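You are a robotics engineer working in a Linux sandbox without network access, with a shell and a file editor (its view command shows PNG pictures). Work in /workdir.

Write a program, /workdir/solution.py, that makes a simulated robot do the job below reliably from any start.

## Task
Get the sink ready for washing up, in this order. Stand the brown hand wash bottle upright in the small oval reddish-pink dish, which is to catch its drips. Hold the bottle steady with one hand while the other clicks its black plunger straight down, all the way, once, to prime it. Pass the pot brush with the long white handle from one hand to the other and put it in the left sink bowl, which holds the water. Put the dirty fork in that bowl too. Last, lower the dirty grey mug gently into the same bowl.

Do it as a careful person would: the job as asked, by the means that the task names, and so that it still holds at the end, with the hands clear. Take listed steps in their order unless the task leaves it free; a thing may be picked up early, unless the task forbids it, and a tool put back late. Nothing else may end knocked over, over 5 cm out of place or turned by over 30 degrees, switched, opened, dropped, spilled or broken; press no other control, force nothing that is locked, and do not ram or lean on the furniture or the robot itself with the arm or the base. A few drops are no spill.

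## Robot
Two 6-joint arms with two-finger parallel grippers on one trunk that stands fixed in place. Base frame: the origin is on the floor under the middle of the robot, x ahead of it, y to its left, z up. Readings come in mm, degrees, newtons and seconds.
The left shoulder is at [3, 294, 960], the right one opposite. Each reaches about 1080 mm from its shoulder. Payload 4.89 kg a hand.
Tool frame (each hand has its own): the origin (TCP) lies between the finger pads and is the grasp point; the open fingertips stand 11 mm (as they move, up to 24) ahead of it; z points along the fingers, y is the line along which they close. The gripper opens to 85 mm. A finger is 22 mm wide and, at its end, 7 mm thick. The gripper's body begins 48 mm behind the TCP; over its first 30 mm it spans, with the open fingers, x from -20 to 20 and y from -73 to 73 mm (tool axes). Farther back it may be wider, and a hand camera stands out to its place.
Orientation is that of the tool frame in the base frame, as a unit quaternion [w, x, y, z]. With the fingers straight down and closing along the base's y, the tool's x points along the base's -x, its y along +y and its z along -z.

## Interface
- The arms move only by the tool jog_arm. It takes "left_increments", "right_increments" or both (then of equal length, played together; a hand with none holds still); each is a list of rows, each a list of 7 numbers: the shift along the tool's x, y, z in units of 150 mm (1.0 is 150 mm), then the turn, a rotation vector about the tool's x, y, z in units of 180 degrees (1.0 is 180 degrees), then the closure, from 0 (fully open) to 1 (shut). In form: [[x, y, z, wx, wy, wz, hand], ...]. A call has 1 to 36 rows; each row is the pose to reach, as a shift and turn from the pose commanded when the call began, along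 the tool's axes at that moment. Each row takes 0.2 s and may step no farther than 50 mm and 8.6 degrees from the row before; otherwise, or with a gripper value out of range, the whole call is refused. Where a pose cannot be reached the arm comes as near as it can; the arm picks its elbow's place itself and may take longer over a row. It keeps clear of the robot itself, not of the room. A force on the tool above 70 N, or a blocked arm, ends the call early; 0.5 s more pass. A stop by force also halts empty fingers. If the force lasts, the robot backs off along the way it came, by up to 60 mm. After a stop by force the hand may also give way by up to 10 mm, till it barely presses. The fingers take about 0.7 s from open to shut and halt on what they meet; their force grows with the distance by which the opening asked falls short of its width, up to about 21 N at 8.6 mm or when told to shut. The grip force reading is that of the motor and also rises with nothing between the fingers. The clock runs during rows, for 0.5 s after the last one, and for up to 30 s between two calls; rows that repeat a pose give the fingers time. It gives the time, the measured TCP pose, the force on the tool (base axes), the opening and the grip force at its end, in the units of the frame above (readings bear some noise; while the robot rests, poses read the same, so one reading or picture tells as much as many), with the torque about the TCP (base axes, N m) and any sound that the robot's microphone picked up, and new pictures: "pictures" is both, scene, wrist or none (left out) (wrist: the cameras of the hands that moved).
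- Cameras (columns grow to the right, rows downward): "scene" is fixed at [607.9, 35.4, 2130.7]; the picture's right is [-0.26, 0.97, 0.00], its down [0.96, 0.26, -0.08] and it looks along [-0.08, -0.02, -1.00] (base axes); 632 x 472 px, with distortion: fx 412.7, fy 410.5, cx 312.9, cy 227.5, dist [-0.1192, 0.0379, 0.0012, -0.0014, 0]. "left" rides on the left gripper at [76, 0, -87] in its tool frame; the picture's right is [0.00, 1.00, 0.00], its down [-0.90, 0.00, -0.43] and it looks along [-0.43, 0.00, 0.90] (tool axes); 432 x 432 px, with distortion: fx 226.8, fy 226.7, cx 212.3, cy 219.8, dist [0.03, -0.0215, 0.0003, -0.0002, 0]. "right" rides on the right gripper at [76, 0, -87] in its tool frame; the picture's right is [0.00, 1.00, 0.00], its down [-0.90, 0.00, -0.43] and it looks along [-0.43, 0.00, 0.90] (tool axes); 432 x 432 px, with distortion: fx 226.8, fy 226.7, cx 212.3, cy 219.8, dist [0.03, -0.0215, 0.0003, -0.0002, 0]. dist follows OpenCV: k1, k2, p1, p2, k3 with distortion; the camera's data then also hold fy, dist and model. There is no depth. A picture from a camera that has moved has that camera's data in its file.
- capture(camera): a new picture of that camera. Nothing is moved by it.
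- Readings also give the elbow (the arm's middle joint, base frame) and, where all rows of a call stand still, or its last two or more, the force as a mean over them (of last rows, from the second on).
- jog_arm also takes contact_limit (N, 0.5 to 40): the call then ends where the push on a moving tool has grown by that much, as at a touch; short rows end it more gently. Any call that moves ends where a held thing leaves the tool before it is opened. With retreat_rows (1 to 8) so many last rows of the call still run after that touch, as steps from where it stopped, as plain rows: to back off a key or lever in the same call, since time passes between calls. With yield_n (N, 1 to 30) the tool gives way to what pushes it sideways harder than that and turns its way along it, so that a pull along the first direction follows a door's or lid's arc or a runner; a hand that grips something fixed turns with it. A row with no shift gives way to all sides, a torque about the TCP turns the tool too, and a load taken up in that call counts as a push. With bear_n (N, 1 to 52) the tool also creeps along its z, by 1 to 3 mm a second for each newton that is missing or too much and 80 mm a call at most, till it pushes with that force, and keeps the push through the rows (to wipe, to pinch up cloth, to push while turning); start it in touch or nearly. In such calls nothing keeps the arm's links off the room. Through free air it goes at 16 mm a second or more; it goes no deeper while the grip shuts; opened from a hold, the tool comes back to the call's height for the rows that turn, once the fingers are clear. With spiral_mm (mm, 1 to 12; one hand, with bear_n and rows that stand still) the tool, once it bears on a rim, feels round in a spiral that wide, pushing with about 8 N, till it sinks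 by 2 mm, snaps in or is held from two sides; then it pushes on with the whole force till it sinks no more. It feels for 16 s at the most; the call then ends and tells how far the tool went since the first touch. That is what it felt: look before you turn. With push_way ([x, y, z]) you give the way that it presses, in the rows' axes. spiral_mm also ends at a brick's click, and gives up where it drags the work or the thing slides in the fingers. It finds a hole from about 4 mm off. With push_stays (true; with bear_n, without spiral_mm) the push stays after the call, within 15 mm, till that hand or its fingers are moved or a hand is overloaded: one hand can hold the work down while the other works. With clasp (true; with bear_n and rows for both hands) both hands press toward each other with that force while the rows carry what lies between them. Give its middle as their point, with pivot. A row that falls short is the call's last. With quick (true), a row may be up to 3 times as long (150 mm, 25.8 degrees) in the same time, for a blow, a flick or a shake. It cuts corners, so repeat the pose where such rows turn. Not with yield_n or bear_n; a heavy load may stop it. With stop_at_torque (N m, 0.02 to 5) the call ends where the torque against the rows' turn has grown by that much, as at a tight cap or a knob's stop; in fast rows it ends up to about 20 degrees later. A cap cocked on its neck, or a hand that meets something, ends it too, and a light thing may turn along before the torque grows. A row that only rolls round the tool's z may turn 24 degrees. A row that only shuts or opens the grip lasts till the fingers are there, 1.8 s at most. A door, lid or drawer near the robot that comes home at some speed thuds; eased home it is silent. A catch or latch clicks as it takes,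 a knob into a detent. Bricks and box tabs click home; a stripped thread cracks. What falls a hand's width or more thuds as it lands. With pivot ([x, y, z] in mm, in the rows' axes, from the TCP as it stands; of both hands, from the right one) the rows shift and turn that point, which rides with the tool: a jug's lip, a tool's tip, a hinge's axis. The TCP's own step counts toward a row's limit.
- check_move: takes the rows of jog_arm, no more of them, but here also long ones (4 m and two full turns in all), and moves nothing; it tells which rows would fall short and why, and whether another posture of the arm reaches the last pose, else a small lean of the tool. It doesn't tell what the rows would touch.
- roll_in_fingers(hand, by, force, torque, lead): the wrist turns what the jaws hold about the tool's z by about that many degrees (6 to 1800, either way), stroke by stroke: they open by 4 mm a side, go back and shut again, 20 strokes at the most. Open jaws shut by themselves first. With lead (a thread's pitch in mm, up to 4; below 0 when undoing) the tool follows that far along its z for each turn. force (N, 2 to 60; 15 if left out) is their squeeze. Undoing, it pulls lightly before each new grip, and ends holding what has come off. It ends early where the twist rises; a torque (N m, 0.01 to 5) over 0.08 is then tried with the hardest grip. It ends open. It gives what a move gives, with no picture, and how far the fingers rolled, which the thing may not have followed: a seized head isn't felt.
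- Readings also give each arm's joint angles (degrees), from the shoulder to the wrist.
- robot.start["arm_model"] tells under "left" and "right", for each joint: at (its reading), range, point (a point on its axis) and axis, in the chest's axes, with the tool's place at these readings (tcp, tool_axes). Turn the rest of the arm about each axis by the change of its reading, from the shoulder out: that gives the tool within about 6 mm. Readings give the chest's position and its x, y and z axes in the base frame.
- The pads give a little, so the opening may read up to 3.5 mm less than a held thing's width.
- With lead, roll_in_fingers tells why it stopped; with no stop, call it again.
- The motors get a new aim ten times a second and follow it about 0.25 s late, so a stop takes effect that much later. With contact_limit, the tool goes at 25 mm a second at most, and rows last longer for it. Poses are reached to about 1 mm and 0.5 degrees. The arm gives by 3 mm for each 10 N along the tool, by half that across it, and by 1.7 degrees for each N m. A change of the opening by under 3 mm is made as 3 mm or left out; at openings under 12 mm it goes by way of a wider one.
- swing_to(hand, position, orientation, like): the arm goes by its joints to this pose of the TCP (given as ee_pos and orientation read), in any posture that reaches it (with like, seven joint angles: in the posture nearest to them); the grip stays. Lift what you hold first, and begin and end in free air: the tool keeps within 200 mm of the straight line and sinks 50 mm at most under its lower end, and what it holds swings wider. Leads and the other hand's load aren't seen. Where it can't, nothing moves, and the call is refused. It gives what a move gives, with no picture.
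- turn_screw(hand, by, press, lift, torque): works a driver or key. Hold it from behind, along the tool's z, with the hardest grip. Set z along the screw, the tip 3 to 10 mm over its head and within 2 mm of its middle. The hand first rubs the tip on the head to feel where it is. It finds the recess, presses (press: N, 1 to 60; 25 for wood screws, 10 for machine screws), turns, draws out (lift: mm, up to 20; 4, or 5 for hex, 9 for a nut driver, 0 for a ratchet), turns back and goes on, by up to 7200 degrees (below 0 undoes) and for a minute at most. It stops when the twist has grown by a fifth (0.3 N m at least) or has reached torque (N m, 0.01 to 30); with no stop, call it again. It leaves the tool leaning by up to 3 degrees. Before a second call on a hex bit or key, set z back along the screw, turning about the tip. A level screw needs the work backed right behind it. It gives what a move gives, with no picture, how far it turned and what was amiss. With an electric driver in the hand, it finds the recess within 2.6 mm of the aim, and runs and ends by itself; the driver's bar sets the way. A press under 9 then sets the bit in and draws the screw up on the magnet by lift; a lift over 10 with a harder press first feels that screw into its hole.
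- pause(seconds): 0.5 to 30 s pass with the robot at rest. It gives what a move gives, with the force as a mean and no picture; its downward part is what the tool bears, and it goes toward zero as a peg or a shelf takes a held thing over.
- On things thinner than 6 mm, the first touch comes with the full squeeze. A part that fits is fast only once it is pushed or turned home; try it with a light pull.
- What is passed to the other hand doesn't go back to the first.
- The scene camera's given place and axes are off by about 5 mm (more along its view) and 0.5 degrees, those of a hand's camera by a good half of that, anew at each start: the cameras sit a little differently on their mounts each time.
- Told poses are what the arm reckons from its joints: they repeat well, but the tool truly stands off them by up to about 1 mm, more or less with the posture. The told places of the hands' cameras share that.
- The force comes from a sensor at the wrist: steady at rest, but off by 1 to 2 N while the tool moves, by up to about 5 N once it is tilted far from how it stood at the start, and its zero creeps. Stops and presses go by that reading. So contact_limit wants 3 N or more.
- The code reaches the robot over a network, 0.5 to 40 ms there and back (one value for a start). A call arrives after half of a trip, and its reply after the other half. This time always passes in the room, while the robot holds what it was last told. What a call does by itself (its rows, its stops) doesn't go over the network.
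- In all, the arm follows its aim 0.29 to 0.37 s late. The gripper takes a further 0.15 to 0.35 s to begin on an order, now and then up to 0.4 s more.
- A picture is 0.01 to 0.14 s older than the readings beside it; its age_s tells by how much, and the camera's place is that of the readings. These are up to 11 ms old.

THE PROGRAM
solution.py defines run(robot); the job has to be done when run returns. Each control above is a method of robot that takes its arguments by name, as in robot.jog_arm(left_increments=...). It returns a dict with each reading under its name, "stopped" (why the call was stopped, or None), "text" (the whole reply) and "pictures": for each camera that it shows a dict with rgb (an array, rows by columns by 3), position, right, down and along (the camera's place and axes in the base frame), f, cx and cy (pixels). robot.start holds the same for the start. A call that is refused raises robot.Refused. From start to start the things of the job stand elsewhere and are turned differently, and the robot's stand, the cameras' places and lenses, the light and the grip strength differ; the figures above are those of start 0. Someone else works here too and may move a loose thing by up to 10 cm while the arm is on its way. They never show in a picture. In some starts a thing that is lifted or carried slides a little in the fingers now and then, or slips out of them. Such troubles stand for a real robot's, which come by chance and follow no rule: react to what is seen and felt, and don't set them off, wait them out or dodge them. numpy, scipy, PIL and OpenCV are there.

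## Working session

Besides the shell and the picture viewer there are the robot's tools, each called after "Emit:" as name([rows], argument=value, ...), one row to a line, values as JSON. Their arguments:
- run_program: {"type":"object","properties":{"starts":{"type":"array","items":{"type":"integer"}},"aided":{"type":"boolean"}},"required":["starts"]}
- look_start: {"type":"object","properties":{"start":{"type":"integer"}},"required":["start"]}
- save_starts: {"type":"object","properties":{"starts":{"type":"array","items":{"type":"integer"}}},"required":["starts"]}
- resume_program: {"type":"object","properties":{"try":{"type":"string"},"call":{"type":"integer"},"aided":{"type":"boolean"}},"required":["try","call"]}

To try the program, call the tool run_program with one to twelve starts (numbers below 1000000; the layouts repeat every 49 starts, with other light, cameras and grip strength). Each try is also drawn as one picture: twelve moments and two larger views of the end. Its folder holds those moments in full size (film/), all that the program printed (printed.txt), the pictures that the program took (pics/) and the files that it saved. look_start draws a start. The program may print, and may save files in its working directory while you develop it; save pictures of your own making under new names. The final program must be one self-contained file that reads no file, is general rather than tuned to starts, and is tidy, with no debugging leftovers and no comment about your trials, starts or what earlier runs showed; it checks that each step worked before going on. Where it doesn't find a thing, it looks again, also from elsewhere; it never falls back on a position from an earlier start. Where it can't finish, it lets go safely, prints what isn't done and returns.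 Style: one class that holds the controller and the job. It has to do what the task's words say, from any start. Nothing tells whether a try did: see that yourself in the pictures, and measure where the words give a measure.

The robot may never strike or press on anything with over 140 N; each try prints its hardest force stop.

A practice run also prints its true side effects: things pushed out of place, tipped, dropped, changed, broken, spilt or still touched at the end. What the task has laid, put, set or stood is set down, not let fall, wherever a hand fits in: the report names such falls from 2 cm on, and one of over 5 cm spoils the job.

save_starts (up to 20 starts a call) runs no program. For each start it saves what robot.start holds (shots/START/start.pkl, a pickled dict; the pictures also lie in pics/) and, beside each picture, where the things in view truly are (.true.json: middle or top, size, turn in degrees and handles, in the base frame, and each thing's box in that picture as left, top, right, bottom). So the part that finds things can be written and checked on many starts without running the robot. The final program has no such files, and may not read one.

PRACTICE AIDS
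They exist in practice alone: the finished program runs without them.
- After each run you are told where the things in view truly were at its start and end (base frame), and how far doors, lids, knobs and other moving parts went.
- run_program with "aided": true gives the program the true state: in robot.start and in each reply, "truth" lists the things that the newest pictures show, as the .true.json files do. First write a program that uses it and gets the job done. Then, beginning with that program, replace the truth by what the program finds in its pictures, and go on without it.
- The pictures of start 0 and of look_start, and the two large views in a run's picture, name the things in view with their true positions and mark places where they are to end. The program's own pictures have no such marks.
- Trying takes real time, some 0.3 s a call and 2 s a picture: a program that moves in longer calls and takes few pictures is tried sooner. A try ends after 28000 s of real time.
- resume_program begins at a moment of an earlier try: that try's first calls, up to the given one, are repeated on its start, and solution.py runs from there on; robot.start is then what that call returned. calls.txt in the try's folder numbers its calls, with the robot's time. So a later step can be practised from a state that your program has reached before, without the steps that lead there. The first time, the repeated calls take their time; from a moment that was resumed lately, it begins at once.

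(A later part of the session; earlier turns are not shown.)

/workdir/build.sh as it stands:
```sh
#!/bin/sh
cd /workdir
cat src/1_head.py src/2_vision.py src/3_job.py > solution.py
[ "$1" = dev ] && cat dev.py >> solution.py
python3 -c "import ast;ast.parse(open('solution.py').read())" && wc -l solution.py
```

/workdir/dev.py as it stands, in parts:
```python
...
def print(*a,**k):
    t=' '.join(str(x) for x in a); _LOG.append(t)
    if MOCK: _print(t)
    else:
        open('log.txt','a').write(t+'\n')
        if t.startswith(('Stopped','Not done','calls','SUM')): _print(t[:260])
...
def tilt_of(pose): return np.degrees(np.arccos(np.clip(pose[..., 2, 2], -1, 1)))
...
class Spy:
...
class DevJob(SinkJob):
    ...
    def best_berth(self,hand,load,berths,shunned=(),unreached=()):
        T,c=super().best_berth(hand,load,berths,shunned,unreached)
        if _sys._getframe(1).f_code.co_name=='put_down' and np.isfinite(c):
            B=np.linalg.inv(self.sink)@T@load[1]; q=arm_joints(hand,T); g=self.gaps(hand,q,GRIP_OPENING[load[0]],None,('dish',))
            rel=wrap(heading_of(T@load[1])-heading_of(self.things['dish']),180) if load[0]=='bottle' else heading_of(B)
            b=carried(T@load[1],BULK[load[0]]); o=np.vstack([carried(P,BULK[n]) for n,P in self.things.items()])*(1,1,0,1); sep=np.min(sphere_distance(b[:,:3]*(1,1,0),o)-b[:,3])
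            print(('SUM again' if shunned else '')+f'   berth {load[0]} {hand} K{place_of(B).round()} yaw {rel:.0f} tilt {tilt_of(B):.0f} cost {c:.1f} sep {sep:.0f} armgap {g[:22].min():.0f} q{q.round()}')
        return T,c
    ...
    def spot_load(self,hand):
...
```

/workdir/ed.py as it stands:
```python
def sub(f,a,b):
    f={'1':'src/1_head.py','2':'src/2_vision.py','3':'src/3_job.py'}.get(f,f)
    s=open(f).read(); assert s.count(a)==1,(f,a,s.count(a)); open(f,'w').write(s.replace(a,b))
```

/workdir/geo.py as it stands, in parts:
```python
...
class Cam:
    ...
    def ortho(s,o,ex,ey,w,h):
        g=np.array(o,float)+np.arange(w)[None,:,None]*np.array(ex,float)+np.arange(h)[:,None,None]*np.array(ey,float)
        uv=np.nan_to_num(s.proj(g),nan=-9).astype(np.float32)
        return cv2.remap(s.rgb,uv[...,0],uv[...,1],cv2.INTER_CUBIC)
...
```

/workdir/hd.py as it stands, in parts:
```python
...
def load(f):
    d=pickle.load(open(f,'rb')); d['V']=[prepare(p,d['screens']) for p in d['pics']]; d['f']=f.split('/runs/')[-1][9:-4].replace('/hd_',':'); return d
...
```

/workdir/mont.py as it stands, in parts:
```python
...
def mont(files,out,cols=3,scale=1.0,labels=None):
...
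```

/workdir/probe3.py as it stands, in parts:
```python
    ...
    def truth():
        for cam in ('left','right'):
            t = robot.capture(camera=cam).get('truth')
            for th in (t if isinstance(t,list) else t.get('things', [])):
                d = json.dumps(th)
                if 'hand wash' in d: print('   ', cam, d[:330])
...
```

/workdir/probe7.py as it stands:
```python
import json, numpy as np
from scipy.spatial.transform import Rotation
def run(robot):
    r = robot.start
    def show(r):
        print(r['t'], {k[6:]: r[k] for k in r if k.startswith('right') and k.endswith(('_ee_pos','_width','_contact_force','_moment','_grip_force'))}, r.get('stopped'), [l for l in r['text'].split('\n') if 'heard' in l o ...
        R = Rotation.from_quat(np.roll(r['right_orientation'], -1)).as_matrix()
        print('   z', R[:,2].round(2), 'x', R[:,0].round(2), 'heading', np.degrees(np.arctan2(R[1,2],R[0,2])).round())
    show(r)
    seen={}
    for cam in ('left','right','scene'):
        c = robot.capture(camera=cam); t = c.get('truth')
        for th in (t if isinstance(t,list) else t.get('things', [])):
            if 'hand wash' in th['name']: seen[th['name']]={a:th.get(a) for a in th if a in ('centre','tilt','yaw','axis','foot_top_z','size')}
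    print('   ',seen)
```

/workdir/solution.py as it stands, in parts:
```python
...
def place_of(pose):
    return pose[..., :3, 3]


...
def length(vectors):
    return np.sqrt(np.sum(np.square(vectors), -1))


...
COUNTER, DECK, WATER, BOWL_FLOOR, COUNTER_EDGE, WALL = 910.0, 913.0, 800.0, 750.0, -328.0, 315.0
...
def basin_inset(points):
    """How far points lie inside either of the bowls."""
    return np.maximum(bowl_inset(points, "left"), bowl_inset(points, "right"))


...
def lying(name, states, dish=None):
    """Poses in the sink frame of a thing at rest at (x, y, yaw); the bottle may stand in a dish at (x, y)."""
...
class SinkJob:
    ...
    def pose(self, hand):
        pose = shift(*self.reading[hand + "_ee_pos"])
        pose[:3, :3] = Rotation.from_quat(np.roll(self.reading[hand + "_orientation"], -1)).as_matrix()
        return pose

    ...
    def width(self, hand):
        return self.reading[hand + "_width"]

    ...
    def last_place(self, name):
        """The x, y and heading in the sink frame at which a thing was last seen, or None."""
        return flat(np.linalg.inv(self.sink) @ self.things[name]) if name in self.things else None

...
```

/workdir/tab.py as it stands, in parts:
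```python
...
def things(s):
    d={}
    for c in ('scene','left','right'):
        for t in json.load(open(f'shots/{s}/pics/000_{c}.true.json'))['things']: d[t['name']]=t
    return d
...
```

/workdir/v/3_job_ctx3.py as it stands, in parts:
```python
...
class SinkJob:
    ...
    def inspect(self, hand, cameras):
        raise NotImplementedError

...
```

```bash
cd /workdir && cat > e19.py <<'E'
from ed import sub
sub('3','''        firm = (basin_inset(places) < -35) & (places[:, 0] > COUNTER_EDGE + 50)
        goal, _ = self.best_berth(hand, self.load[hand], (self.sink @ lying("bottle", places[firm]),
                                                          length(steps[firm]) / 20))
''','''        firm = (basin_inset(places) < -35) & (places[:, 0] > COUNTER_EDGE + 50)
        firm &= length((places - self.last_place("dish"))[:, :2]) > 90
        berths = self.sink @ lying("bottle", places), np.where(firm, length(steps) / 20, np.inf)
        goal, _ = self.best_berth(hand, self.load[hand], berths)
''')
E
python3 e19.py && cat > scen9.py <<'E'

# ======================= SCENARIO: stop after the bottle stands =======================
class BottleJob(DevJob):
    def stood_back(self,hand):
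        tool,in_tool=self.pose(hand),self.load[hand][1]; seen=[]
        def sl(h):
            P=DevJob.spot_load(self,h); t=self.robot.truth['hand wash bottle']; b=place_of(tool@in_tool)[2]
            print(f"SUM lift: seen slid {b-P[2,3]:.1f} tilt {tilt_of(P):.0f}; true {b-(t['centre'][2]-93.7):.1f} tilt {t['tilt']} w {self.width(h)} K{place_of(np.linalg.inv(self.sink)@P)}"); return P
        self.spot_load=sl
        r=super().stood_back(hand); del self.spot_load
        if r:
            self.robot.capture(camera=hand); t=self.robot.truth['hand wash bottle']
            print('SUM stood back',t['centre'],t['tilt'],'believed',place_of(self.things['bottle']),'call',self.robot.n)
        return r
    def prime_pump(self):
        t=self.robot.truth['hand wash bottle']; print('SUM standing',t['centre'],t['tilt'],self.robot.truth['trinket dish']['centre']); raise SystemExit
def run(robot):
    j=BottleJob(Spy(robot))
    try: j.run()
    except SystemExit: pass
E
./build.sh dev && cat scen9.py >> solution.py; tail -30 dev.py | grep -n "def run" ; python3 mock.py l 36 | cut -c1-300
```

```text
1695 solution.py
28:def run(robot):
36 sim 294s calls 136 cpu 37 bR bR bR fR mR sep ['180', '17', '52'] []
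```

Emit:
run_program(starts=[111,116,120,130,159,166,191], aided=true)

```text
start 111: the program ran to its end; ended at 105 s after 53 calls; force stops 0; side effects: none; picture: runs/070_start111/film.png
truly, at the start (base frame, mm): hand wash bottle middle [881.0, 92.0, 1007.0], turned 163.0 degrees; trinket dish middle [383.0, 202.0, 919.0], turned 76.0 degrees; black hand wash pump middle [882.0, 94.0, 1122.0], slid to -0.0 (shut 0.0, open 12.0); pot brush middle [639.0, -572.0, 770.0], turned 12.0 degrees; left sink bowl top [638.0, -95.0, 751.0], turned -90.0 degrees; dirty fork middle [360.0, -433.0, 922.0], turned -109.0 degrees; dirty mug middle [359.0, 431.0, 957.0], turned -112.0 degrees; cutlery holder middle [714.0, 205.0, 995.0], turned -90.0 degrees
truly, at the end (base frame, mm): hand wash bottle middle [378.0, 203.0, 1007.0], turned -131.0 degrees; trinket dish middle [383.0, 202.0, 919.0], turned 76.0 degrees; black hand wash pump middle [376.0, 205.0, 1122.0], slid to -0.0 (shut 0.0, open 12.0); pot brush middle [639.0, -572.0, 770.0], turned 12.0 degrees; left sink bowl top [638.0, -95.0, 751.0], turned -90.0 degrees; dirty fork middle [360.0, -433.0, 922.0], turned -109.0 degrees; dirty mug middle [359.0, 431.0, 957.0], turned -112.0 degrees; vinegar jug cap middle [526.0, -919.0, 1219.0], turned -89.0 degrees; big plastic cup middle [376.0, -928.0, 1052.0], turned -45.0 degrees; big plastic cup middle [376.0, -928.0, 1032.0], turned -113.0 degrees; big plastic cup middle [376.0, -928.0, 1012.0], turned -90.0 degrees; cleaning vinegar jug middle [522.0, -941.0, 1067.0], turned -89.0 degrees; pull-down spray head middle [680.0, -453.0, 1108.0], slid to -0.0 (shut 0.0, open 60.0); cutlery holder middle [714.0, 205.0, 995.0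], turned -90.0 degrees
truly, parts that move: black hand wash pump slides from 0 (shut) to 12 (open) mm: -0 at the start, -0 to -0 on the way, -0 at the end; pull-down spray head slides from 0 (shut) to 60 (open) mm: -0 at the start, -0 to -0 on the way, -0 at the end; utensil drawer slides from 0 (shut) to 400 (open) mm: 0 at the start, 0 to 0 on the way, 0 at the end; grey hand soap pump slides from 0 (shut) to 12 (open) mm: -0 at the start, -0 to -0 on the way, -0 at the end; tap spout turns from 0 (shut) to -75 (open) degrees: 0 at the start, 0 to 0 on the way, 0 at the end
SUM lift: seen slid -1.0 tilt 2; true 0.2 tilt 0 w 25.8 K[199.4 168.5 937.5]
SUM standing [378.0, 203.0, 1007.0] 0 [383.0, 202.0, 919.0]

start 116: the program ran to its end; ended at 111 s after 51 calls; force stops 0; side effects: none; picture: runs/070_start116/film.png
truly, at the start (base frame, mm): hand wash bottle middle [905.0, 56.0, 1007.0], turned 107.0 degrees; trinket dish middle [424.0, 227.0, 919.0], turned 28.0 degrees; black hand wash pump middle [907.0, 57.0, 1122.0], slid to -0.0 (shut 0.0, open 12.0); pot brush middle [689.0, -622.0, 770.0], turned 12.0 degrees; left sink bowl top [688.0, -145.0, 751.0], turned -90.0 degrees; dirty fork middle [398.0, -282.0, 921.0], turned -78.0 degrees; dirty mug middle [465.0, 468.0, 957.0], turned -77.0 degrees
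truly, at the end (base frame, mm): hand wash bottle middle [428.0, 231.0, 1007.0], turned 177.0 degrees; trinket dish middle [424.0, 227.0, 919.0], turned 28.0 degrees; black hand wash pump middle [428.0, 233.0, 1122.0], slid to -0.0 (shut 0.0, open 12.0); pot brush middle [689.0, -622.0, 770.0], turned 12.0 degrees; left sink bowl top [688.0, -145.0, 751.0], turned -90.0 degrees; dirty fork middle [398.0, -282.0, 921.0], turned -78.0 degrees; dirty mug middle [465.0, 468.0, 957.0], turned -77.0 degrees; dish rack middle [755.0, 276.0, 1012.0], turned -90.0 degrees; vinegar jug cap middle [576.0, -969.0, 1219.0], turned -89.0 degrees; big plastic cup middle [426.0, -978.0, 1052.0], turned -45.0 degrees; dish rack drip tray middle [755.0, 276.0, 918.0], turned -90.0 degrees; cutlery holder middle [764.0, 155.0, 995.0], turned -90.0 degrees; big plastic cup middle [426.0, -978.0, 1032.0], turned -113.0 degrees; baking pan middle [872.0, 245.0, 1120.0], turned -90.0 degrees; big plastic cup middle [426.0, -978.0, 1012.0], turned -90.0 degrees
truly, parts that move: black hand wash pump slides from 0 (shut) to 12 (open) mm: -0 at the start, -0 to -0 on the way, -0 at the end; utensil drawer slides from 0 (shut) to 400 (open) mm: 0 at the start, 0 to 0 on the way, 0 at the end; grey hand soap pump slides from 0 (shut) to 12 (open) mm: -0 at the start, -0 to -0 on the way, -0 at the end; pull-down spray head slides from 0 (shut) to 60 (open) mm: -0 at the start, -0 to -0 on the way, -0 at the end; tap spout turns from 0 (shut) to -75 (open) degrees: 0 at the start, 0 to 0 on the way, 0 at the end
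SUM lift: seen slid -6.3 tilt 2; true -0.2 tilt 0 w 26.4 K[198.  165.1 950.4]
SUM standing [428.0, 231.0, 1007.0] 0 [424.0, 227.0, 919.0]

start 120: the program ran to its end; ended at 406 s after 131 calls; force stops 0; side effects: amber soap tipped; picture: runs/070_start120/film.png
truly, at the start (base frame, mm): hand wash bottle middle [901.0, 83.0, 1007.0], turned 161.0 degrees; trinket dish middle [374.0, 193.0, 919.0], turned -58.0 degrees; black hand wash pump middle [902.0, 85.0, 1122.0], slid to -0.0 (shut 0.0, open 12.0); pot brush middle [639.0, -572.0, 770.0], turned 12.0 degrees; left sink bowl top [638.0, -95.0, 751.0], turned -90.0 degrees; dirty fork middle [345.0, -486.0, 921.0], turned -112.0 degrees; dirty mug middle [365.0, 597.0, 957.0], turned 10.0 degrees
truly, at the end (base frame, mm): hand wash bottle middle [594.0, -174.0, 786.0], turned 139.0 degrees; trinket dish middle [374.0, 193.0, 919.0], turned -58.0 degrees; pot brush middle [639.0, -572.0, 770.0], turned 12.0 degrees; left sink bowl top [638.0, -95.0, 751.0], turned -90.0 degrees; dirty fork middle [345.0, -486.0, 921.0], turned -112.0 degrees; dirty mug middle [365.0, 597.0, 957.0], turned 10.0 degrees; hand soap bottle middle [903.0, -19.0, 984.0], turned -63.0 degrees; grey hand soap pump middle [901.0, -20.0, 1078.0], slid to -0.0 (shut 0.0, open 12.0); tap heat collar middle [876.0, -339.0, 990.0], turned to 0.0 degrees (shut 0.0, open 60.0); tap lever middle [867.0, -349.0, 1041.0], turned to 0.0 degrees (shut 0.0, open 40.0); cutlery holder middle [714.0, 205.0, 995.0], turned -90.0 degrees; pull-down spray head middle [680.0, -453.0, 1108.0], slid to -0.0 (shut 0.0, open 60.0); big plastic cup middle [376.0, -928.0, 1052.0], turned -45.0 degrees; cutting board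 middle [929.0, -276.0, 1046.0], turned -90.0 degrees; big plastic cup middle [376.0, -928.0, 1032.0], turned -113.0 degrees; big plastic cup middle [376.0, -928.0, 1012.0], turned -90.0 degrees
truly, parts that move: black hand wash pump slides from 0 (shut) to 12 (open) mm: -0 at the start, -0 to -0 on the way, -0 at the end; pull-down spray head slides from 0 (shut) to 60 (open) mm: -0 at the start, -0 to -0 on the way, -0 at the end; utensil drawer slides from 0 (shut) to 400 (open) mm: 0 at the start, 0 to 0 on the way, 0 at the end; grey hand soap pump slides from 0 (shut) to 12 (open) mm: -0 at the start, -0 to -0 on the way, -0 at the end; tap spout turns from 0 (shut) to -75 (open) degrees: 0 at the start, 0 to 0 on the way, 0 at the end; tap heat collar turns from 0 (shut) to 60 (open) degrees: 0 at the start, 0 to 0 on the way, 0 at the end; tap lever turns from 0 (shut) to 40 (open) degrees: 0 at the start, 0 to 0 on the way, 0 at the end
 916.5] call 40
SUM #46 spot bottle left NO match 0.8 0.4s K[ 33.  197.3  95.7] err [ 122.2 -258.9  154. ] -43 tilt 89
SUM #49 spot bottle right NO match 0.9 0.4s K[265.5 -65.1 155.4] err [-225.3 -212.4  154. ] 16 tilt 89
SUM #51 spot bottle right NO match 1.5 0.4s K[ 64.  189.6  99.4] err [  93.7 -273.3   -9. ] -40 tilt 89
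SUM #54 spot bottle left NO match 0.5 0.4s K[175.6 237.4 160.1] err [  40.5 -382.4  151. ] 21 tilt 89
SUM #57 spot bottle right ok match 5.5 0.4s K[-6.5 58.3 27.1] moved 295.0 129 err [  61.2 -127.9   -9. ] -112 tilt 89
SUM #61 spot bottle left NO match 2.2 0.3s K[-51.6 -28.4  31.2] err [ 38.7 -32.8  -9. ] -108 tilt 89
SUM #67 spot bottle right ok match 7.2 0.4s K[ 1.6 41.5 20.7] moved 18.7 6 err [  44.1 -120.4   -9. ] -118 tilt 89
SUM #71 spot bottle left NO match 2.3 0.3s K[-42.2 -41.3  25.3] err [ 23.1 -29.2  -9. ] -114 tilt 89
SUM #78 spot bottle right ok match 4.9 0.4s K[ 4.9 34.1 19.3] moved 8.1 1 err [  36.7 -117.    -9. ] -120 tilt 89
SUM #81 spot bottle left NO match 1.8 0.4s K[-14.9 -51.7  19.2] err [ -4.4 -39.2  -9. ] -120 tilt 89
SUM #87 spot bottle right ok match 4.5 0.4s K[ 4.3 37.3 11.9] moved 3.3 7 err [  39.3 -119.    -9. ] -127 tilt 89
SUM #91 spot bottle left NO match 2.8 0.4s K[-15.5 -56.2   2.1] err [ -6.9 -35.4  -9. ] -137 tilt 89
SUM #97 spot bottle right ok match 5.3 0.4s K[ 8.7 31.6  7.5] moved 7.2 4 err [  32.2 -117.6   -9. ] -132 tilt 89
SUM #100 spot bottle left NO match 3.0 0.3s K[-17.8 -56.3  -0.7] err [ -5.2 -33.8  -9. ] -140 tilt 89
SUM #106 spot bottle right ok match 5.1 0.4s K[ 6.6 31.2  8.8] moved 2.1 1 err [  33.6 -116.    -9. ] -130 tilt 89
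SUM #109 spot bottle left NO match 2.9 0.4s K[-17.7 -55.7   3.3] err [ -4.8 -34.3  -9. ] -136 tilt 89
SUM #115 spot bottle right ok match 5.0 0.4s K[ 6.1 31.1  9.5] moved 0.5 1 err [  33.9 -115.6   -9. ] -130 tilt 89
SUM #118 spot bottle left NO match 1.0 0.3s K[  5.2 -97.3   9.1] err [-49.4 -17.8  -9. ] -130 tilt 89
SUM #125 spot bottle right NO match 4.0 0.4s K[-26.2  20.5  57.1] err [ 51.4 -86.4  -9. ] -82 tilt 89
SUM #128 spot bottle left ok match 5.3 0.4s K[ 6.6 28.5 -0.2] moved 2.7 10 err [  31.8 -113.9   -9. ] -139 tilt 89
SUM #130 spot bottle left NO match 2.9 0.3s K[-21.6 -57.8  -0. ] err [ -3.3 -30.1  -9. ] -139 tilt 89
Stopped: try after try has failed.
Not done: stand the bottle in the dish; prime the pump; pass the brush into the left bowl; put the fork into the left bowl; lower the mug into the left bowl; see that the bottle still stands in the dish

start 130: the program ran to its end; ended at 99 s after 54 calls; force stops 0; side effects: none; picture: runs/070_start130/film.png
truly, at the start (base frame, mm): hand wash bottle middle [865.0, 42.0, 1007.0], turned -9.0 degrees; trinket dish middle [355.0, 181.0, 919.0], turned 63.0 degrees; black hand wash pump middle [865.0, 39.0, 1122.0], slid to -0.0 (shut 0.0, open 12.0); pot brush middle [589.0, -622.0, 770.0], turned 12.0 degrees; left sink bowl top [588.0, -145.0, 751.0], turned -90.0 degrees; dirty fork middle [297.0, -326.0, 921.0], turned -77.0 degrees; dirty mug middle [308.0, 429.0, 957.0], turned -122.0 degrees; cutlery holder middle [664.0, 155.0, 995.0], turned -90.0 degrees
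truly, at the end (base frame, mm): hand wash bottle middle [352.0, 181.0, 1007.0], turned 47.0 degrees; trinket dish middle [355.0, 181.0, 919.0], turned 63.0 degrees; black hand wash pump middle [354.0, 179.0, 1122.0], slid to -0.0 (shut 0.0, open 12.0); pot brush middle [589.0, -622.0, 770.0], turned 12.0 degrees; left sink bowl top [588.0, -145.0, 751.0], turned -90.0 degrees; dirty fork middle [297.0, -326.0, 921.0], turned -77.0 degrees; dirty mug middle [308.0, 429.0, 957.0], turned -122.0 degrees; pull-down spray head middle [630.0, -503.0, 1108.0], slid to -0.0 (shut 0.0, open 60.0); tap spout middle [746.0, -398.0, 1314.0], turned to 0.0 degrees (shut 0.0, open -75.0); cutlery holder middle [664.0, 155.0, 995.0], turned -90.0 degrees
truly, parts that move: black hand wash pump slides from 0 (shut) to 12 (open) mm: -0 at the start, -0 to -0 on the way, -0 at the end; pull-down spray head slides from 0 (shut) to 60 (open) mm: -0 at the start, -0 to -0 on the way, -0 at the end; tap spout turns from 0 (shut) to -75 (open) degrees: 0 at the start, 0 to 0 on the way, 0 at the end; utensil drawer slides from 0 (shut) to 400 (open) mm: 0 at the start, 0 to 0 on the way, 0 at the end; grey hand soap pump slides from 0 (shut) to 12 (open) mm: -0 at the start, -0 to -0 on the way, -0 at the end
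SUM lift: seen slid -1.2 tilt 1; true -0.4 tilt 0 w 25.9 K[243.4 164.1 945.1]
SUM standing [352.0, 181.0, 1007.0] 0 [355.0, 181.0, 919.0]

start 159: the program ran to its end; ended at 120 s after 57 calls; force stops 0; side effects: none; picture: runs/070_start159/film.png
truly, at the start (base frame, mm): hand wash bottle middle [847.0, -56.0, 1007.0], turned -108.0 degrees; trinket dish middle [319.0, 60.0, 919.0], turned -161.0 degrees; black hand wash pump middle [845.0, -55.0, 1122.0], slid to -0.0 (shut 0.0, open 12.0); pot brush middle [589.0, -722.0, 770.0], turned 12.0 degrees; left sink bowl top [588.0, -245.0, 751.0], turned -90.0 degrees; dirty fork middle [307.0, -307.0, 921.0], turned -70.0 degrees; dirty mug middle [352.0, 516.0, 957.0], turned 173.0 degrees; cutlery holder middle [664.0, 55.0, 995.0], turned -90.0 degrees
truly, at the end (base frame, mm): hand wash bottle middle [317.0, 66.0, 1007.0], turned -130.0 degrees; trinket dish middle [319.0, 61.0, 919.0], turned -160.0 degrees; black hand wash pump middle [316.0, 67.0, 1122.0], slid to -0.0 (shut 0.0, open 12.0); pot brush middle [589.0, -722.0, 770.0], turned 12.0 degrees; left sink bowl top [588.0, -245.0, 751.0], turned -90.0 degrees; dirty fork middle [307.0, -307.0, 921.0], turned -70.0 degrees; dirty mug middle [352.0, 516.0, 957.0], turned 173.0 degrees; pull-down spray head middle [630.0, -603.0, 1108.0], slid to -0.0 (shut 0.0, open 60.0); dish rack middle [655.0, 176.0, 1012.0], turned -90.0 degrees; cutlery holder middle [664.0, 55.0, 995.0], turned -90.0 degrees; tap spout middle [746.0, -498.0, 1314.0], turned to 0.0 degrees (shut 0.0, open -75.0); dish rack drip tray middle [655.0, 176.0, 918.0], turned -90.0 degrees; baking pan middle [772.0, 145.0, 1120.0], turned -90.0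 degrees
truly, parts that move: black hand wash pump slides from 0 (shut) to 12 (open) mm: -0 at the start, -0 to -0 on the way, -0 at the end; pull-down spray head slides from 0 (shut) to 60 (open) mm: -0 at the start, -0 to -0 on the way, -0 at the end; tap spout turns from 0 (shut) to -75 (open) degrees: 0 at the start, 0 to 0 on the way, 0 at the end; utensil drawer slides from 0 (shut) to 400 (open) mm: 0 at the start, 0 to 0 on the way, 0 at the end; grey hand soap pump slides from 0 (shut) to 12 (open) mm: -0 at the start, -0 to -0 on the way, -0 at the end; tap lever turns from 0 (shut) to 40 (open) degrees: 0 at the start, 0 to 0 on the way, 0 at the end
SUM #13 spot fork right NO match 1.3 3.3s K[-277.5  -68.4  -70.5] err [9.2 0.2 1. ] -1 tilt 2
SUM #16 spot fork left NO match -3.2 3.2s K[-447.8 -413.9  -94.5] err [    274.9    -278.9 -100909. ] -25 tilt 2
SUM lift: seen slid -0.6 tilt 4; true -0.6 tilt 0 w 25.9 K[219.2 151.2 944.3]
SUM standing [317.0, 66.0, 1007.0] 0 [319.0, 61.0, 919.0]

start 166: the program ran to its end; ended at 108 s after 54 calls; force stops 0; side effects: none; picture: runs/070_start166/film.png
truly, at the start (base frame, mm): hand wash bottle middle [905.0, 134.0, 1007.0], turned 110.0 degrees; trinket dish middle [389.0, 411.0, 919.0], turned -47.0 degrees; black hand wash pump middle [907.0, 135.0, 1122.0], slid to -0.0 (shut 0.0, open 12.0); pot brush middle [639.0, -522.0, 770.0], turned 12.0 degrees; left sink bowl top [638.0, -45.0, 751.0], turned -90.0 degrees; dirty fork middle [338.0, -124.0, 921.0], turned -84.0 degrees; dirty mug middle [532.0, 611.0, 957.0], turned -2.0 degrees
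truly, at the end (base frame, mm): hand wash bottle middle [387.0, 407.0, 1007.0], turned 174.0 degrees; trinket dish middle [389.0, 411.0, 919.0], turned -47.0 degrees; black hand wash pump middle [387.0, 410.0, 1122.0], slid to -0.0 (shut 0.0, open 12.0); pot brush middle [639.0, -522.0, 770.0], turned 12.0 degrees; left sink bowl top [638.0, -45.0, 751.0], turned -90.0 degrees; dirty fork middle [338.0, -124.0, 921.0], turned -84.0 degrees; dirty mug middle [532.0, 611.0, 957.0], turned -2.0 degrees; vinegar jug cap middle [526.0, -869.0, 1219.0], turned -89.0 degrees; big plastic cup middle [376.0, -878.0, 1052.0], turned -45.0 degrees; big plastic cup middle [376.0, -878.0, 1032.0], turned -113.0 degrees; big plastic cup middle [376.0, -878.0, 1012.0], turned -90.0 degrees; cutlery holder middle [714.0, 255.0, 995.0], turned -90.0 degrees; cleaning vinegar jug middle [522.0, -891.0, 1067.0], turned -89.0 degrees; dish rack middle [705.0, 376.0, 1012.0], turned -90.0 degrees; dish rack drip tray middle [705.0, 376.0, 918.0], turned -90.0 degrees; baking pan middle [822.0, 345.0, 1120.0], turned -90.0 degrees
truly, parts that move: black hand wash pump slides from 0 (shut) to 12 (open) mm: -0 at the start, -0 to -0 on the way, -0 at the end; grey hand soap pump slides from 0 (shut) to 12 (open) mm: -0 at the start, -0 to -0 on the way, -0 at the end; pull-down spray head slides from 0 (shut) to 60 (open) mm: -0 at the start, -0 to -0 on the way, -0 at the end; tap spout turns from 0 (shut) to -75 (open) degrees: 0 at the start, 0 to 0 on the way, 0 at the end; utensil drawer slides from 0 (shut) to 400 (open) mm: 0 at the start, 0 to 0 on the way, 0 at the end
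SUM lift: seen slid -0.9 tilt 2; true -0.7 tilt 0 w 26.5 K[231.6 158.3 944.5]
SUM standing [387.0, 407.0, 1007.0] 0 [389.0, 411.0, 919.0]

start 191: the program ran to its end; ended at 109 s after 52 calls; force stops 0; side effects: none; picture: runs/070_start191/film.png
truly, at the start (base frame, mm): hand wash bottle middle [919.0, 101.0, 1007.0], turned 109.0 degrees; trinket dish middle [423.0, 188.0, 919.0], turned 1.0 degrees; black hand wash pump middle [921.0, 102.0, 1122.0], slid to -0.0 (shut 0.0, open 12.0); pot brush middle [689.0, -572.0, 770.0], turned 12.0 degrees; left sink bowl top [688.0, -95.0, 751.0], turned -90.0 degrees; dirty fork middle [408.0, -278.0, 921.0], turned 96.0 degrees; dirty mug middle [577.0, 588.0, 957.0], turned -81.0 degrees
truly, at the end (base frame, mm): hand wash bottle middle [424.0, 187.0, 1007.0], turned -161.0 degrees; trinket dish middle [423.0, 188.0, 919.0], turned 1.0 degrees; black hand wash pump middle [423.0, 189.0, 1122.0], slid to -0.0 (shut 0.0, open 12.0); pot brush middle [689.0, -572.0, 770.0], turned 12.0 degrees; left sink bowl top [688.0, -95.0, 751.0], turned -90.0 degrees; dirty fork middle [408.0, -278.0, 921.0], turned 96.0 degrees; dirty mug middle [577.0, 588.0, 957.0], turned -81.0 degrees; vinegar jug cap middle [576.0, -919.0, 1219.0], turned -89.0 degrees; big plastic cup middle [426.0, -928.0, 1052.0], turned -45.0 degrees; dish rack middle [755.0, 326.0, 1012.0], turned -90.0 degrees; big plastic cup middle [426.0, -928.0, 1032.0], turned -113.0 degrees; cutlery holder middle [764.0, 205.0, 995.0], turned -90.0 degrees; big plastic cup middle [426.0, -928.0, 1012.0], turned -90.0 degrees; dish rack drip tray middle [755.0, 326.0, 918.0], turned -90.0 degrees; baking pan middle [872.0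, 295.0, 1120.0], turned -90.0 degrees; cleaning vinegar jug middle [572.0, -941.0, 1067.0], turned -89.0 degrees
truly, parts that move: black hand wash pump slides from 0 (shut) to 12 (open) mm: -0 at the start, -0 to -0 on the way, -0 at the end; utensil drawer slides from 0 (shut) to 400 (open) mm: 0 at the start, 0 to 0 on the way, 0 at the end; grey hand soap pump slides from 0 (shut) to 12 (open) mm: -0 at the start, -0 to -0 on the way, -0 at the end; pull-down spray head slides from 0 (shut) to 60 (open) mm: -0 at the start, -0 to -0 on the way, -0 at the end; tap spout turns from 0 (shut) to -75 (open) degrees: 0 at the start, 0 to 0 on the way, 0 at the end
SUM lift: seen slid -2.3 tilt 1; true -0.6 tilt 0 w 26.5 K[208.4 166.2 946. ]
SUM standing [424.0, 187.0, 1007.0] 0 [423.0, 188.0, 919.0]
```

```bash
cd /workdir; grep -n "" runs/070_start120/log.txt | sed -n 28,56p | cut -c1-270
```

```text
28:#29 t69.7 R play<follow<line<lift n4  p[ 904.4   84.3 1097.3] F[ 0.1 -4.8 -6.7] M[0.37, -0.47, 0.6] w26.4 g35.1  
29:#30 t71.6 R play<follow<line<back_off n6  p[ 857.9   66.6 1108.6] F[-0.3 -5.1 -6.8] M[0.39, -0.49, 0.62] w25.9 g34.9  
30:#32 HELD bottle change 27 mm 9 deg tilt 9 off-side 81 centre err [11.   3.3  1.8] true tilt 1
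31:SUM lift: seen slid 12.9 tilt 9; true 16.5 tilt 1 w 25.9 K[240.9 170.3 924.9]
32:The bottle has slid in the right hand.
33:#33 t73.7 R play<follow<line<feel n4 {'contact_limit': 6} p[ 858.6   66.7 1118.4] F[ 0.  -4.8 -7. ] M[0.38, -0.52, 0.58] w25.9 g34.8  
34:#34 t75.5 R play<follow<line<feel n5 {'contact_limit': 6} p[ 857.5   56.4 1106.5] F[ 0.  -4.2 -6.4] M[0.33, -0.43, 0.51] w25.9 g34.9  
35:#35 t77.2 R play<follow<line<feel n9 {'contact_limit': 4.0} p[ 857.3   56.7 1100.2] F[-0.1 -4.9 -4. ] M[0.38, -0.56, 0.63] w25.9 g34.5 stopped in row 6 (right hand): the force on the tool changed by as much as was asked; the commanded pose now lies on the row's line,
36:   lowered True [-0.6  0.1  3.5]
37:#36 t78.7 R play<set_fingers<duck<release n2  p[ 857.3   56.6 1100.3] F[ 0.2 -5.1 -3.9] M[0.35, -0.41, 0.62] w33.1 g0.3  
38:#37 t80.3 R play<follow<line<feel n4 {'contact_limit': 7} p[ 857.4   56.2 1088.6] F[-0.5 -5.4 -4. ] M[0.38, -0.47, 0.63] w33.1 g0.2  
39:#38 t81.8 R play<set_fingers<release<stood_back n2  p[ 857.4   56.2 1088.5] F[-0.2 -5.1 -4.2] M[0.37, -0.46, 0.61] w44.4 g0.7  
40:#39 t84.3 R play<follow<line<back_off n9  p[ 779.9   26.4 1105. ] F[-0.2 -4.5 -4.4] M[0.38, -0.49, 0.53] w44.4 g0.1  
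41:SUM stood back [642.0, -118.0, 786.0] 89 believed [856.5  56.2 916.5] call 40
42:#41 t89.3 R play<travel<park<search_for n19  p[ 637.6 -416.  1595.2] F[-1.2 -7.5 -2.6] M[-0.25, -0.24, 0.93] w44.4 g0.1  
43:#42 t93.6 R play<travel<park<search_for n18  p[ 327.3 -637.9 1279.7] F[ 0.2 -0.4  0. ] M[0.04, 0.03, 0.0] w44.4 g0.1  
44:   off by 3.4 mm 0.6 deg q [-62.4 -19.5  85.3  66.1  89.6 -62.1] want [-61.8 -18.7  84.7  66.   90.  -61.8]
45:#43 t98.6 L play<travel<<genexpr><look_at n21  p[ 365.7  248.  1117.8] F[0.1 0.7 0.5] M[-0.08, 0.01, 0.0] w85.2 g0.0  
46:#44 spot dish left ok match 16.2 0.2s K[-263.7  289.   121.7] moved 0.7 2 err [-0.3  1.6  0. ] 180 tilt 0
47:#45 t103.4 L play<travel<<genexpr><look_at n19  p[ 725.3   57.2 1200.9] F[-0.1  1.   0.5] M[-0.13, 0.05, -0.06] w85.2 g0.1  
48:SUM #46 spot bottle left NO match 0.8 0.4s K[ 33.  197.3  95.7] err [ 122.2 -258.9  154. ] -43 tilt 89
49:#47 t109.0 L play<travel<park<search_for n22  p[ 331.1  640.  1278.6] F[ 0.1  0.6 -0.5] M[-0.07, 0.02, 0.01] w85.2 g0.1  
50:#48 t114.5 R play<travel<<genexpr><look_at n23  p[ 753.7  -27.1 1197.6] F[ 0.6 -2.1 -2.6] M[0.37, -0.06, 0.19] w44.4 g0.0  
51:   off by 3.7 mm 0.4 deg q [ 14.9  21.9  73.5 133.8  73.7 -19.7] want [ 14.7  22.   73.1 133.8  73.5 -19.5]
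52:SUM #49 spot bottle right NO match 0.9 0.4s K[265.5 -65.1 155.4] err [-225.3 -212.4  154. ] 16 tilt 89
53:#50 t117.2 R play<travel<<genexpr><look_at n8  p[ 711.   -83.6 1160.7] F[-0.5 -4.  -2.2] M[0.4, -0.22, 0.4] w44.4 g0.2  
54:SUM #51 spot bottle right NO match 1.5 0.4s K[ 64.  189.6  99.4] err [  93.7 -273.3   -9. ] -40 tilt 89
55:#52 t123.0 R play<travel<park<search_for n22  p[ 328.4 -639.3 1276.8] F[ 0.5 -0.8 -0.2] M[0.11, 0.07, -0.01] w44.4 g0.0  
56:   off by 3.6 mm 0.6 deg q [-62.3 -19.   85.3  66.   89.6 -62. ] want [-61.8 -18.7  84.7  66.   90.  -61.8]
```

```bash
cd /workdir && cp probe7.py solution.py
```

```text
(no output)
```

Emit:
resume_program(try="070_start120", call=36, aided=true)

```text
start 120: the program ran to its end; ended at 79 s after 3 calls; force stops 0; side effects: amber pump is still touched; picture: runs/071_start120/film.png
truly, at the start (base frame, mm): hand wash bottle middle [901.0, 83.0, 1007.0], turned 161.0 degrees; trinket dish middle [374.0, 193.0, 919.0], turned -58.0 degrees; black hand wash pump middle [902.0, 85.0, 1122.0], slid to -0.0 (shut 0.0, open 12.0); pot brush middle [639.0, -572.0, 770.0], turned 12.0 degrees; left sink bowl top [638.0, -95.0, 751.0], turned -90.0 degrees; dirty fork middle [345.0, -486.0, 921.0], turned -112.0 degrees; dirty mug middle [365.0, 597.0, 957.0], turned 10.0 degrees
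truly, at the end (base frame, mm): hand wash bottle middle [847.0, 51.0, 1006.0], turned 157.0 degrees; trinket dish middle [374.0, 193.0, 919.0], turned -58.0 degrees; black hand wash pump middle [838.0, 46.0, 1121.0], slid to -0.0 (shut 0.0, open 12.0); pot brush middle [639.0, -572.0, 770.0], turned 12.0 degrees; left sink bowl top [638.0, -95.0, 751.0], turned -90.0 degrees; dirty fork middle [345.0, -486.0, 921.0], turned -112.0 degrees; dirty mug middle [365.0, 597.0, 957.0], turned 10.0 degrees; grey hand soap pump middle [901.0, -20.0, 1078.0], slid to -0.0 (shut 0.0, open 12.0); silicone scrubber middle [981.0, 40.0, 1163.0], turned -90.0 degrees; dish cloth middle [985.0, 25.0, 1154.0], its own corners [[932.0, 109.0, 1150.0], [939.0, -60.0, 1151.0], [945.0, -62.0, 1157.0], [935.0, 106.0, 1157.0]], 53% lying open; hand soap bottle middle [903.0, -19.0, 984.0], turned -63.0 degrees; mixing bowl middle [861.0, 262.0, 1010.0], turned -89.0 degrees; cutlery holder middle [714.0, 205.0, 995.0], turned -90.0 degrees; baking pan middle [822.0, 295.0, 1120.0], turned -90.0 degrees; dish rack middle [705.0, 326.0, 1012.0], turned -90.0 degrees; cutting board middle [929.0, -276.0, 1046.0], turned -90.0 degrees
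truly, parts that move: black hand wash pump slides from 0 (shut) to 12 (open) mm: -0 at the start, -0 to -0 on the way, -0 at the end; pull-down spray head slides from 0 (shut) to 60 (open) mm: -0 at the start, -0 to -0 on the way, -0 at the end; utensil drawer slides from 0 (shut) to 400 (open) mm: 0 at the start, 0 to 0 on the way, 0 at the end; grey hand soap pump slides from 0 (shut) to 12 (open) mm: -0 at the start, -0 to -0 on the way, -0 at the end; tap spout turns from 0 (shut) to -75 (open) degrees: 0 at the start, 0 to 0 on the way, 0 at the end
78.7 {'ee_pos': [857.6, 56.5, 1100.3], 'contact_force': [0.2, -5.1, -3.9], 'moment': [0.35, -0.41, 0.62], 'width': 33.1, 'grip_force': 0.1} None []
   z [ 0.91  0.36 -0.21] x [-0.2  -0.08 -0.98] heading 21.0
    {'hand wash bottle': {'centre': [847.0, 51.0, 1006.0], 'size': [49.0, 41.0, 187.0], 'yaw': 157.0, 'tilt': 6, 'foot_top_z': [910.0, 1102.0]}, 'black hand wash pump': {'centre': [838.0, 46.0, 1121.0], 'axis': [0.08, 0.06, -0.99]}}
```

Emit:
resume_program(try="070_start120", call=38, aided=true)

```text
start 120: the program ran to its end; ended at 82 s after 3 calls; force stops 0; side effects: amber soap is still touched; amber pump is still touched; picture: runs/072_start120/film.png
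truly, at the start (base frame, mm): hand wash bottle middle [901.0, 83.0, 1007.0], turned 161.0 degrees; trinket dish middle [374.0, 193.0, 919.0], turned -58.0 degrees; black hand wash pump middle [902.0, 85.0, 1122.0], slid to -0.0 (shut 0.0, open 12.0); pot brush middle [639.0, -572.0, 770.0], turned 12.0 degrees; left sink bowl top [638.0, -95.0, 751.0], turned -90.0 degrees; dirty fork middle [345.0, -486.0, 921.0], turned -112.0 degrees; dirty mug middle [365.0, 597.0, 957.0], turned 10.0 degrees
truly, at the end (base frame, mm): hand wash bottle middle [843.0, 47.0, 1005.0], turned 157.0 degrees; trinket dish middle [374.0, 193.0, 919.0], turned -58.0 degrees; black hand wash pump middle [831.0, 37.0, 1119.0], slid to -0.0 (shut 0.0, open 12.0); pot brush middle [639.0, -572.0, 770.0], turned 12.0 degrees; dirty fork middle [345.0, -486.0, 921.0], turned -112.0 degrees; dirty mug middle [365.0, 597.0, 957.0], turned 10.0 degrees; grey hand soap pump middle [901.0, -20.0, 1078.0], slid to -0.0 (shut 0.0, open 12.0); silicone scrubber middle [981.0, 40.0, 1163.0], turned -90.0 degrees; dish cloth middle [985.0, 25.0, 1154.0], its own corners [[932.0, 109.0, 1150.0], [939.0, -60.0, 1151.0], [945.0, -62.0, 1157.0], [935.0, 106.0, 1157.0]], 53% lying open; hand soap bottle middle [903.0, -19.0, 984.0], turned -63.0 degrees; mixing bowl middle [861.0, 262.0, 1010.0], turned -89.0 degrees; cutlery holder middle [714.0, 205.0, 995.0], turned -90.0 degrees; baking pan middle [822.0, 295.0, 1120.0], turned -90.0 degrees; dish rack middle [705.0, 326.0, 1012.0], turned -90.0 degrees; cutting board middle [929.0, -276.0, 1046.0], turned -90.0 degrees; dish rack drip tray middle [705.0, 326.0, 918.0], turned -90.0 degrees
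truly, parts that move: black hand wash pump slides from 0 (shut) to 12 (open) mm: -0 at the start, -0 to -0 on the way, -0 at the end; grey hand soap pump slides from 0 (shut) to 12 (open) mm: -0 at the start, -0 to -0 on the way, -0 at the end
81.8 {'ee_pos': [857.5, 56.2, 1088.7], 'contact_force': [-0.2, -5.1, -4.2], 'moment': [0.37, -0.46, 0.61], 'width': 44.4, 'grip_force': 0.1} None []
   z [ 0.91  0.36 -0.2 ] x [-0.19 -0.08 -0.98] heading 21.0
    {'hand wash bottle': {'centre': [843.0, 47.0, 1005.0], 'size': [49.0, 41.0, 187.0], 'yaw': 157.0, 'tilt': 9, 'foot_top_z': [908.0, 1102.0]}, 'black hand wash pump': {'centre': [831.0, 37.0, 1119.0], 'axis': [0.12, 0.1, -0.99]}}
```

```bash
cd /workdir && grep -n "def sink_outline" -A12 src/2_vision.py; cat > t20.py <<'E'
import sys,json,cv2,numpy as np
exec(open('src/1_head.py').read())
from geo import *
import inspect,geo; print(inspect.getsource(geo)[:1500])
E
python3 t20.py; ls runs/070_start120/pics | sed -n 1,60p | grep png | tr '\n' ' '
```

```text
143:def sink_outline():
144-    """The rim of the sink and of its bowls, the counter's edge and the drains, in the sink frame."""
145-    deck = [(120, 234), (-222, 234), (-244, 212), (-244, -582), (-222, -604), (60, -604)]
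146-    left = [(140, 190), (-147, 186), (-189, 165), (-204, 120), (-204, -130), (-187, -173), (-147, -191), (130, -191)]
147-    right = [(130, -207), (-147, -210), (-190, -228), (-207, -270),
148-             (-207, -510), (-189, -553), (-147, -572), (130, -570)]
149-    return np.concatenate([
150-        edge(np.insert(deck, 2, DECK - 2, 1), 25, cues=(40, 0, 0, -40, 15), probe=8),
151-        *(edge(np.insert(rim, 2, DECK, 1), 25, cues=(40, 0, 0, 0, 10)) for rim in (left, right)),
152-        edge([(-319, 800, COUNTER), (-319, -600, COUNTER)], 50, cues=(40, 30, 0, 0, 15), probe=5),
153-        *(hoop(x, y, BOWL_FLOOR, 43, 43, 25, cues=(40, 0, 0, 0, 10)) for x, y in ((7, 22), (-22, -401)))])
154-
155-
import json,cv2,numpy as np,pickle
class Cam:
    def __init__(s,d,rgb=None):
        s.p=np.array(d['position'],float); s.R=np.array([d['right'],d['down'],d['along']],float)
        u,_,vt=np.linalg.svd(s.R); s.R=u@vt
        s.K=np.array([[d['f'],0,d['cx']],[0,d.get('fy',d['f']),d['cy']],[0,0,1.]]); s.d=np.array(d.get('dist',np.zeros(5)),float)
        s.rgb=rgb if rgb is not None else d.get('rgb')
    def proj(s,P):
        P=np.asarray(P,float); c=(P-s.p)@s.R.T; z=np.where(c[...,2]>1,c[...,2],np.nan)
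        x,y=c[...,0]/z,c[...,1]/z; r=x*x+y*y; k1,k2,p1,p2,k3=s.d
        r=np.where(r<2.6,r,np.nan)
        f=1+r*(k1+r*(k2+r*k3))
        return np.stack([s.K[0,0]*(x*f+2*p1*x*y+p2*(r+2*x*x))+s.K[0,2],s.K[1,1]*(y*f+p1*(r+2*y*y)+2*p2*x*y)+s.K[1,2]],-1)
    def ray(s,uv):
        uv=np.asarray(uv,float); n=cv2.undistortPoints(uv.reshape(-1,1,2),s.K,s.d).reshape(-1,2)
        d=np.c_[n,np.ones(len(n))]@s.R; d/=np.linalg.norm(d,axis=1,keepdims=True); return d.reshape(uv.shape[:-1]+(3,))
    def plane(s,uv,v,ax=2):
        d=s.ray(uv); return s.p+d*((v-s.p[ax])/d[...,ax])[...,None]
    def ortho(s,o,ex,ey,w,h):
        g=np.array(o,float)+np.arange(w)[None,:,None]*np.array(ex,float)+np.arange(h)[:,None,None]*np.array(ey,float)
        uv=np.nan_to_num(s.proj(g),nan=-9).astype(np.float32)
        return cv2.remap(s.rgb,uv[...,0],uv[...,1],cv2.INTER_CUBIC)
def load(f):
    f=f[:-4] if f.endswith('.png') else f
    return Cam(json.load(open(f+'.json')),cv2.imread(f+'.png')[...,::-1]
000_left.png 000_right.png 000_scene.png 001_left.png 002_right.png 003_scene.png 007_left.png 010_left.png 012_left.png 016_right.png 020_left.png 023_left.png 030_right.png 033_right.png 035_right.png 040_left.png 041_right.png 052_right.png 057_left.png 060_left.png 064_right.png 067_right.png 071_left.png 075_right.png 081_left.png 085_left.png 089_right.png 094_left.png 099_left.png 103_right.png 
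```

```bash
cd /workdir && cat > t20.py <<'E'
import sys,json,cv2,numpy as np
exec(open('src/1_head.py').read())
from geo import *
from mont import mont
B=np.array([638,-95,0.]); ims=[];labs=[]
for f in ('064_right','067_right','060_left','075_right','103_right','003_scene'):
    c=load('runs/070_start120/pics/'+f); s=0.5
    im=np.ascontiguousarray(c.ortho(B+[320,260,913],[0,-s,0],[-s,0,0],500,500)[...,::-1])
    P=lambda x,y:(int((260-y)/s),int((320-x)/s))
    X,Y=np.meshgrid(np.arange(70,320,1.),np.arange(10,260,1.)); I=basin_inset(np.stack([X,Y],-1))
    for lv,col in ((0,(0,0,255)),(-35,(0,255,0))):
        for x,y in zip(X[np.abs(I-lv)<.3][::4],Y[np.abs(I-lv)<.3][::4]): cv2.circle(im,P(x,y),1,col,-1)
    cv2.circle(im,P(218,152),5,(255,0,255),1); ims.append(im); labs.append(f)
mont(ims,'v/m.png',3,1,labs)
E
python3 t20.py
```

```text
(no output)
```

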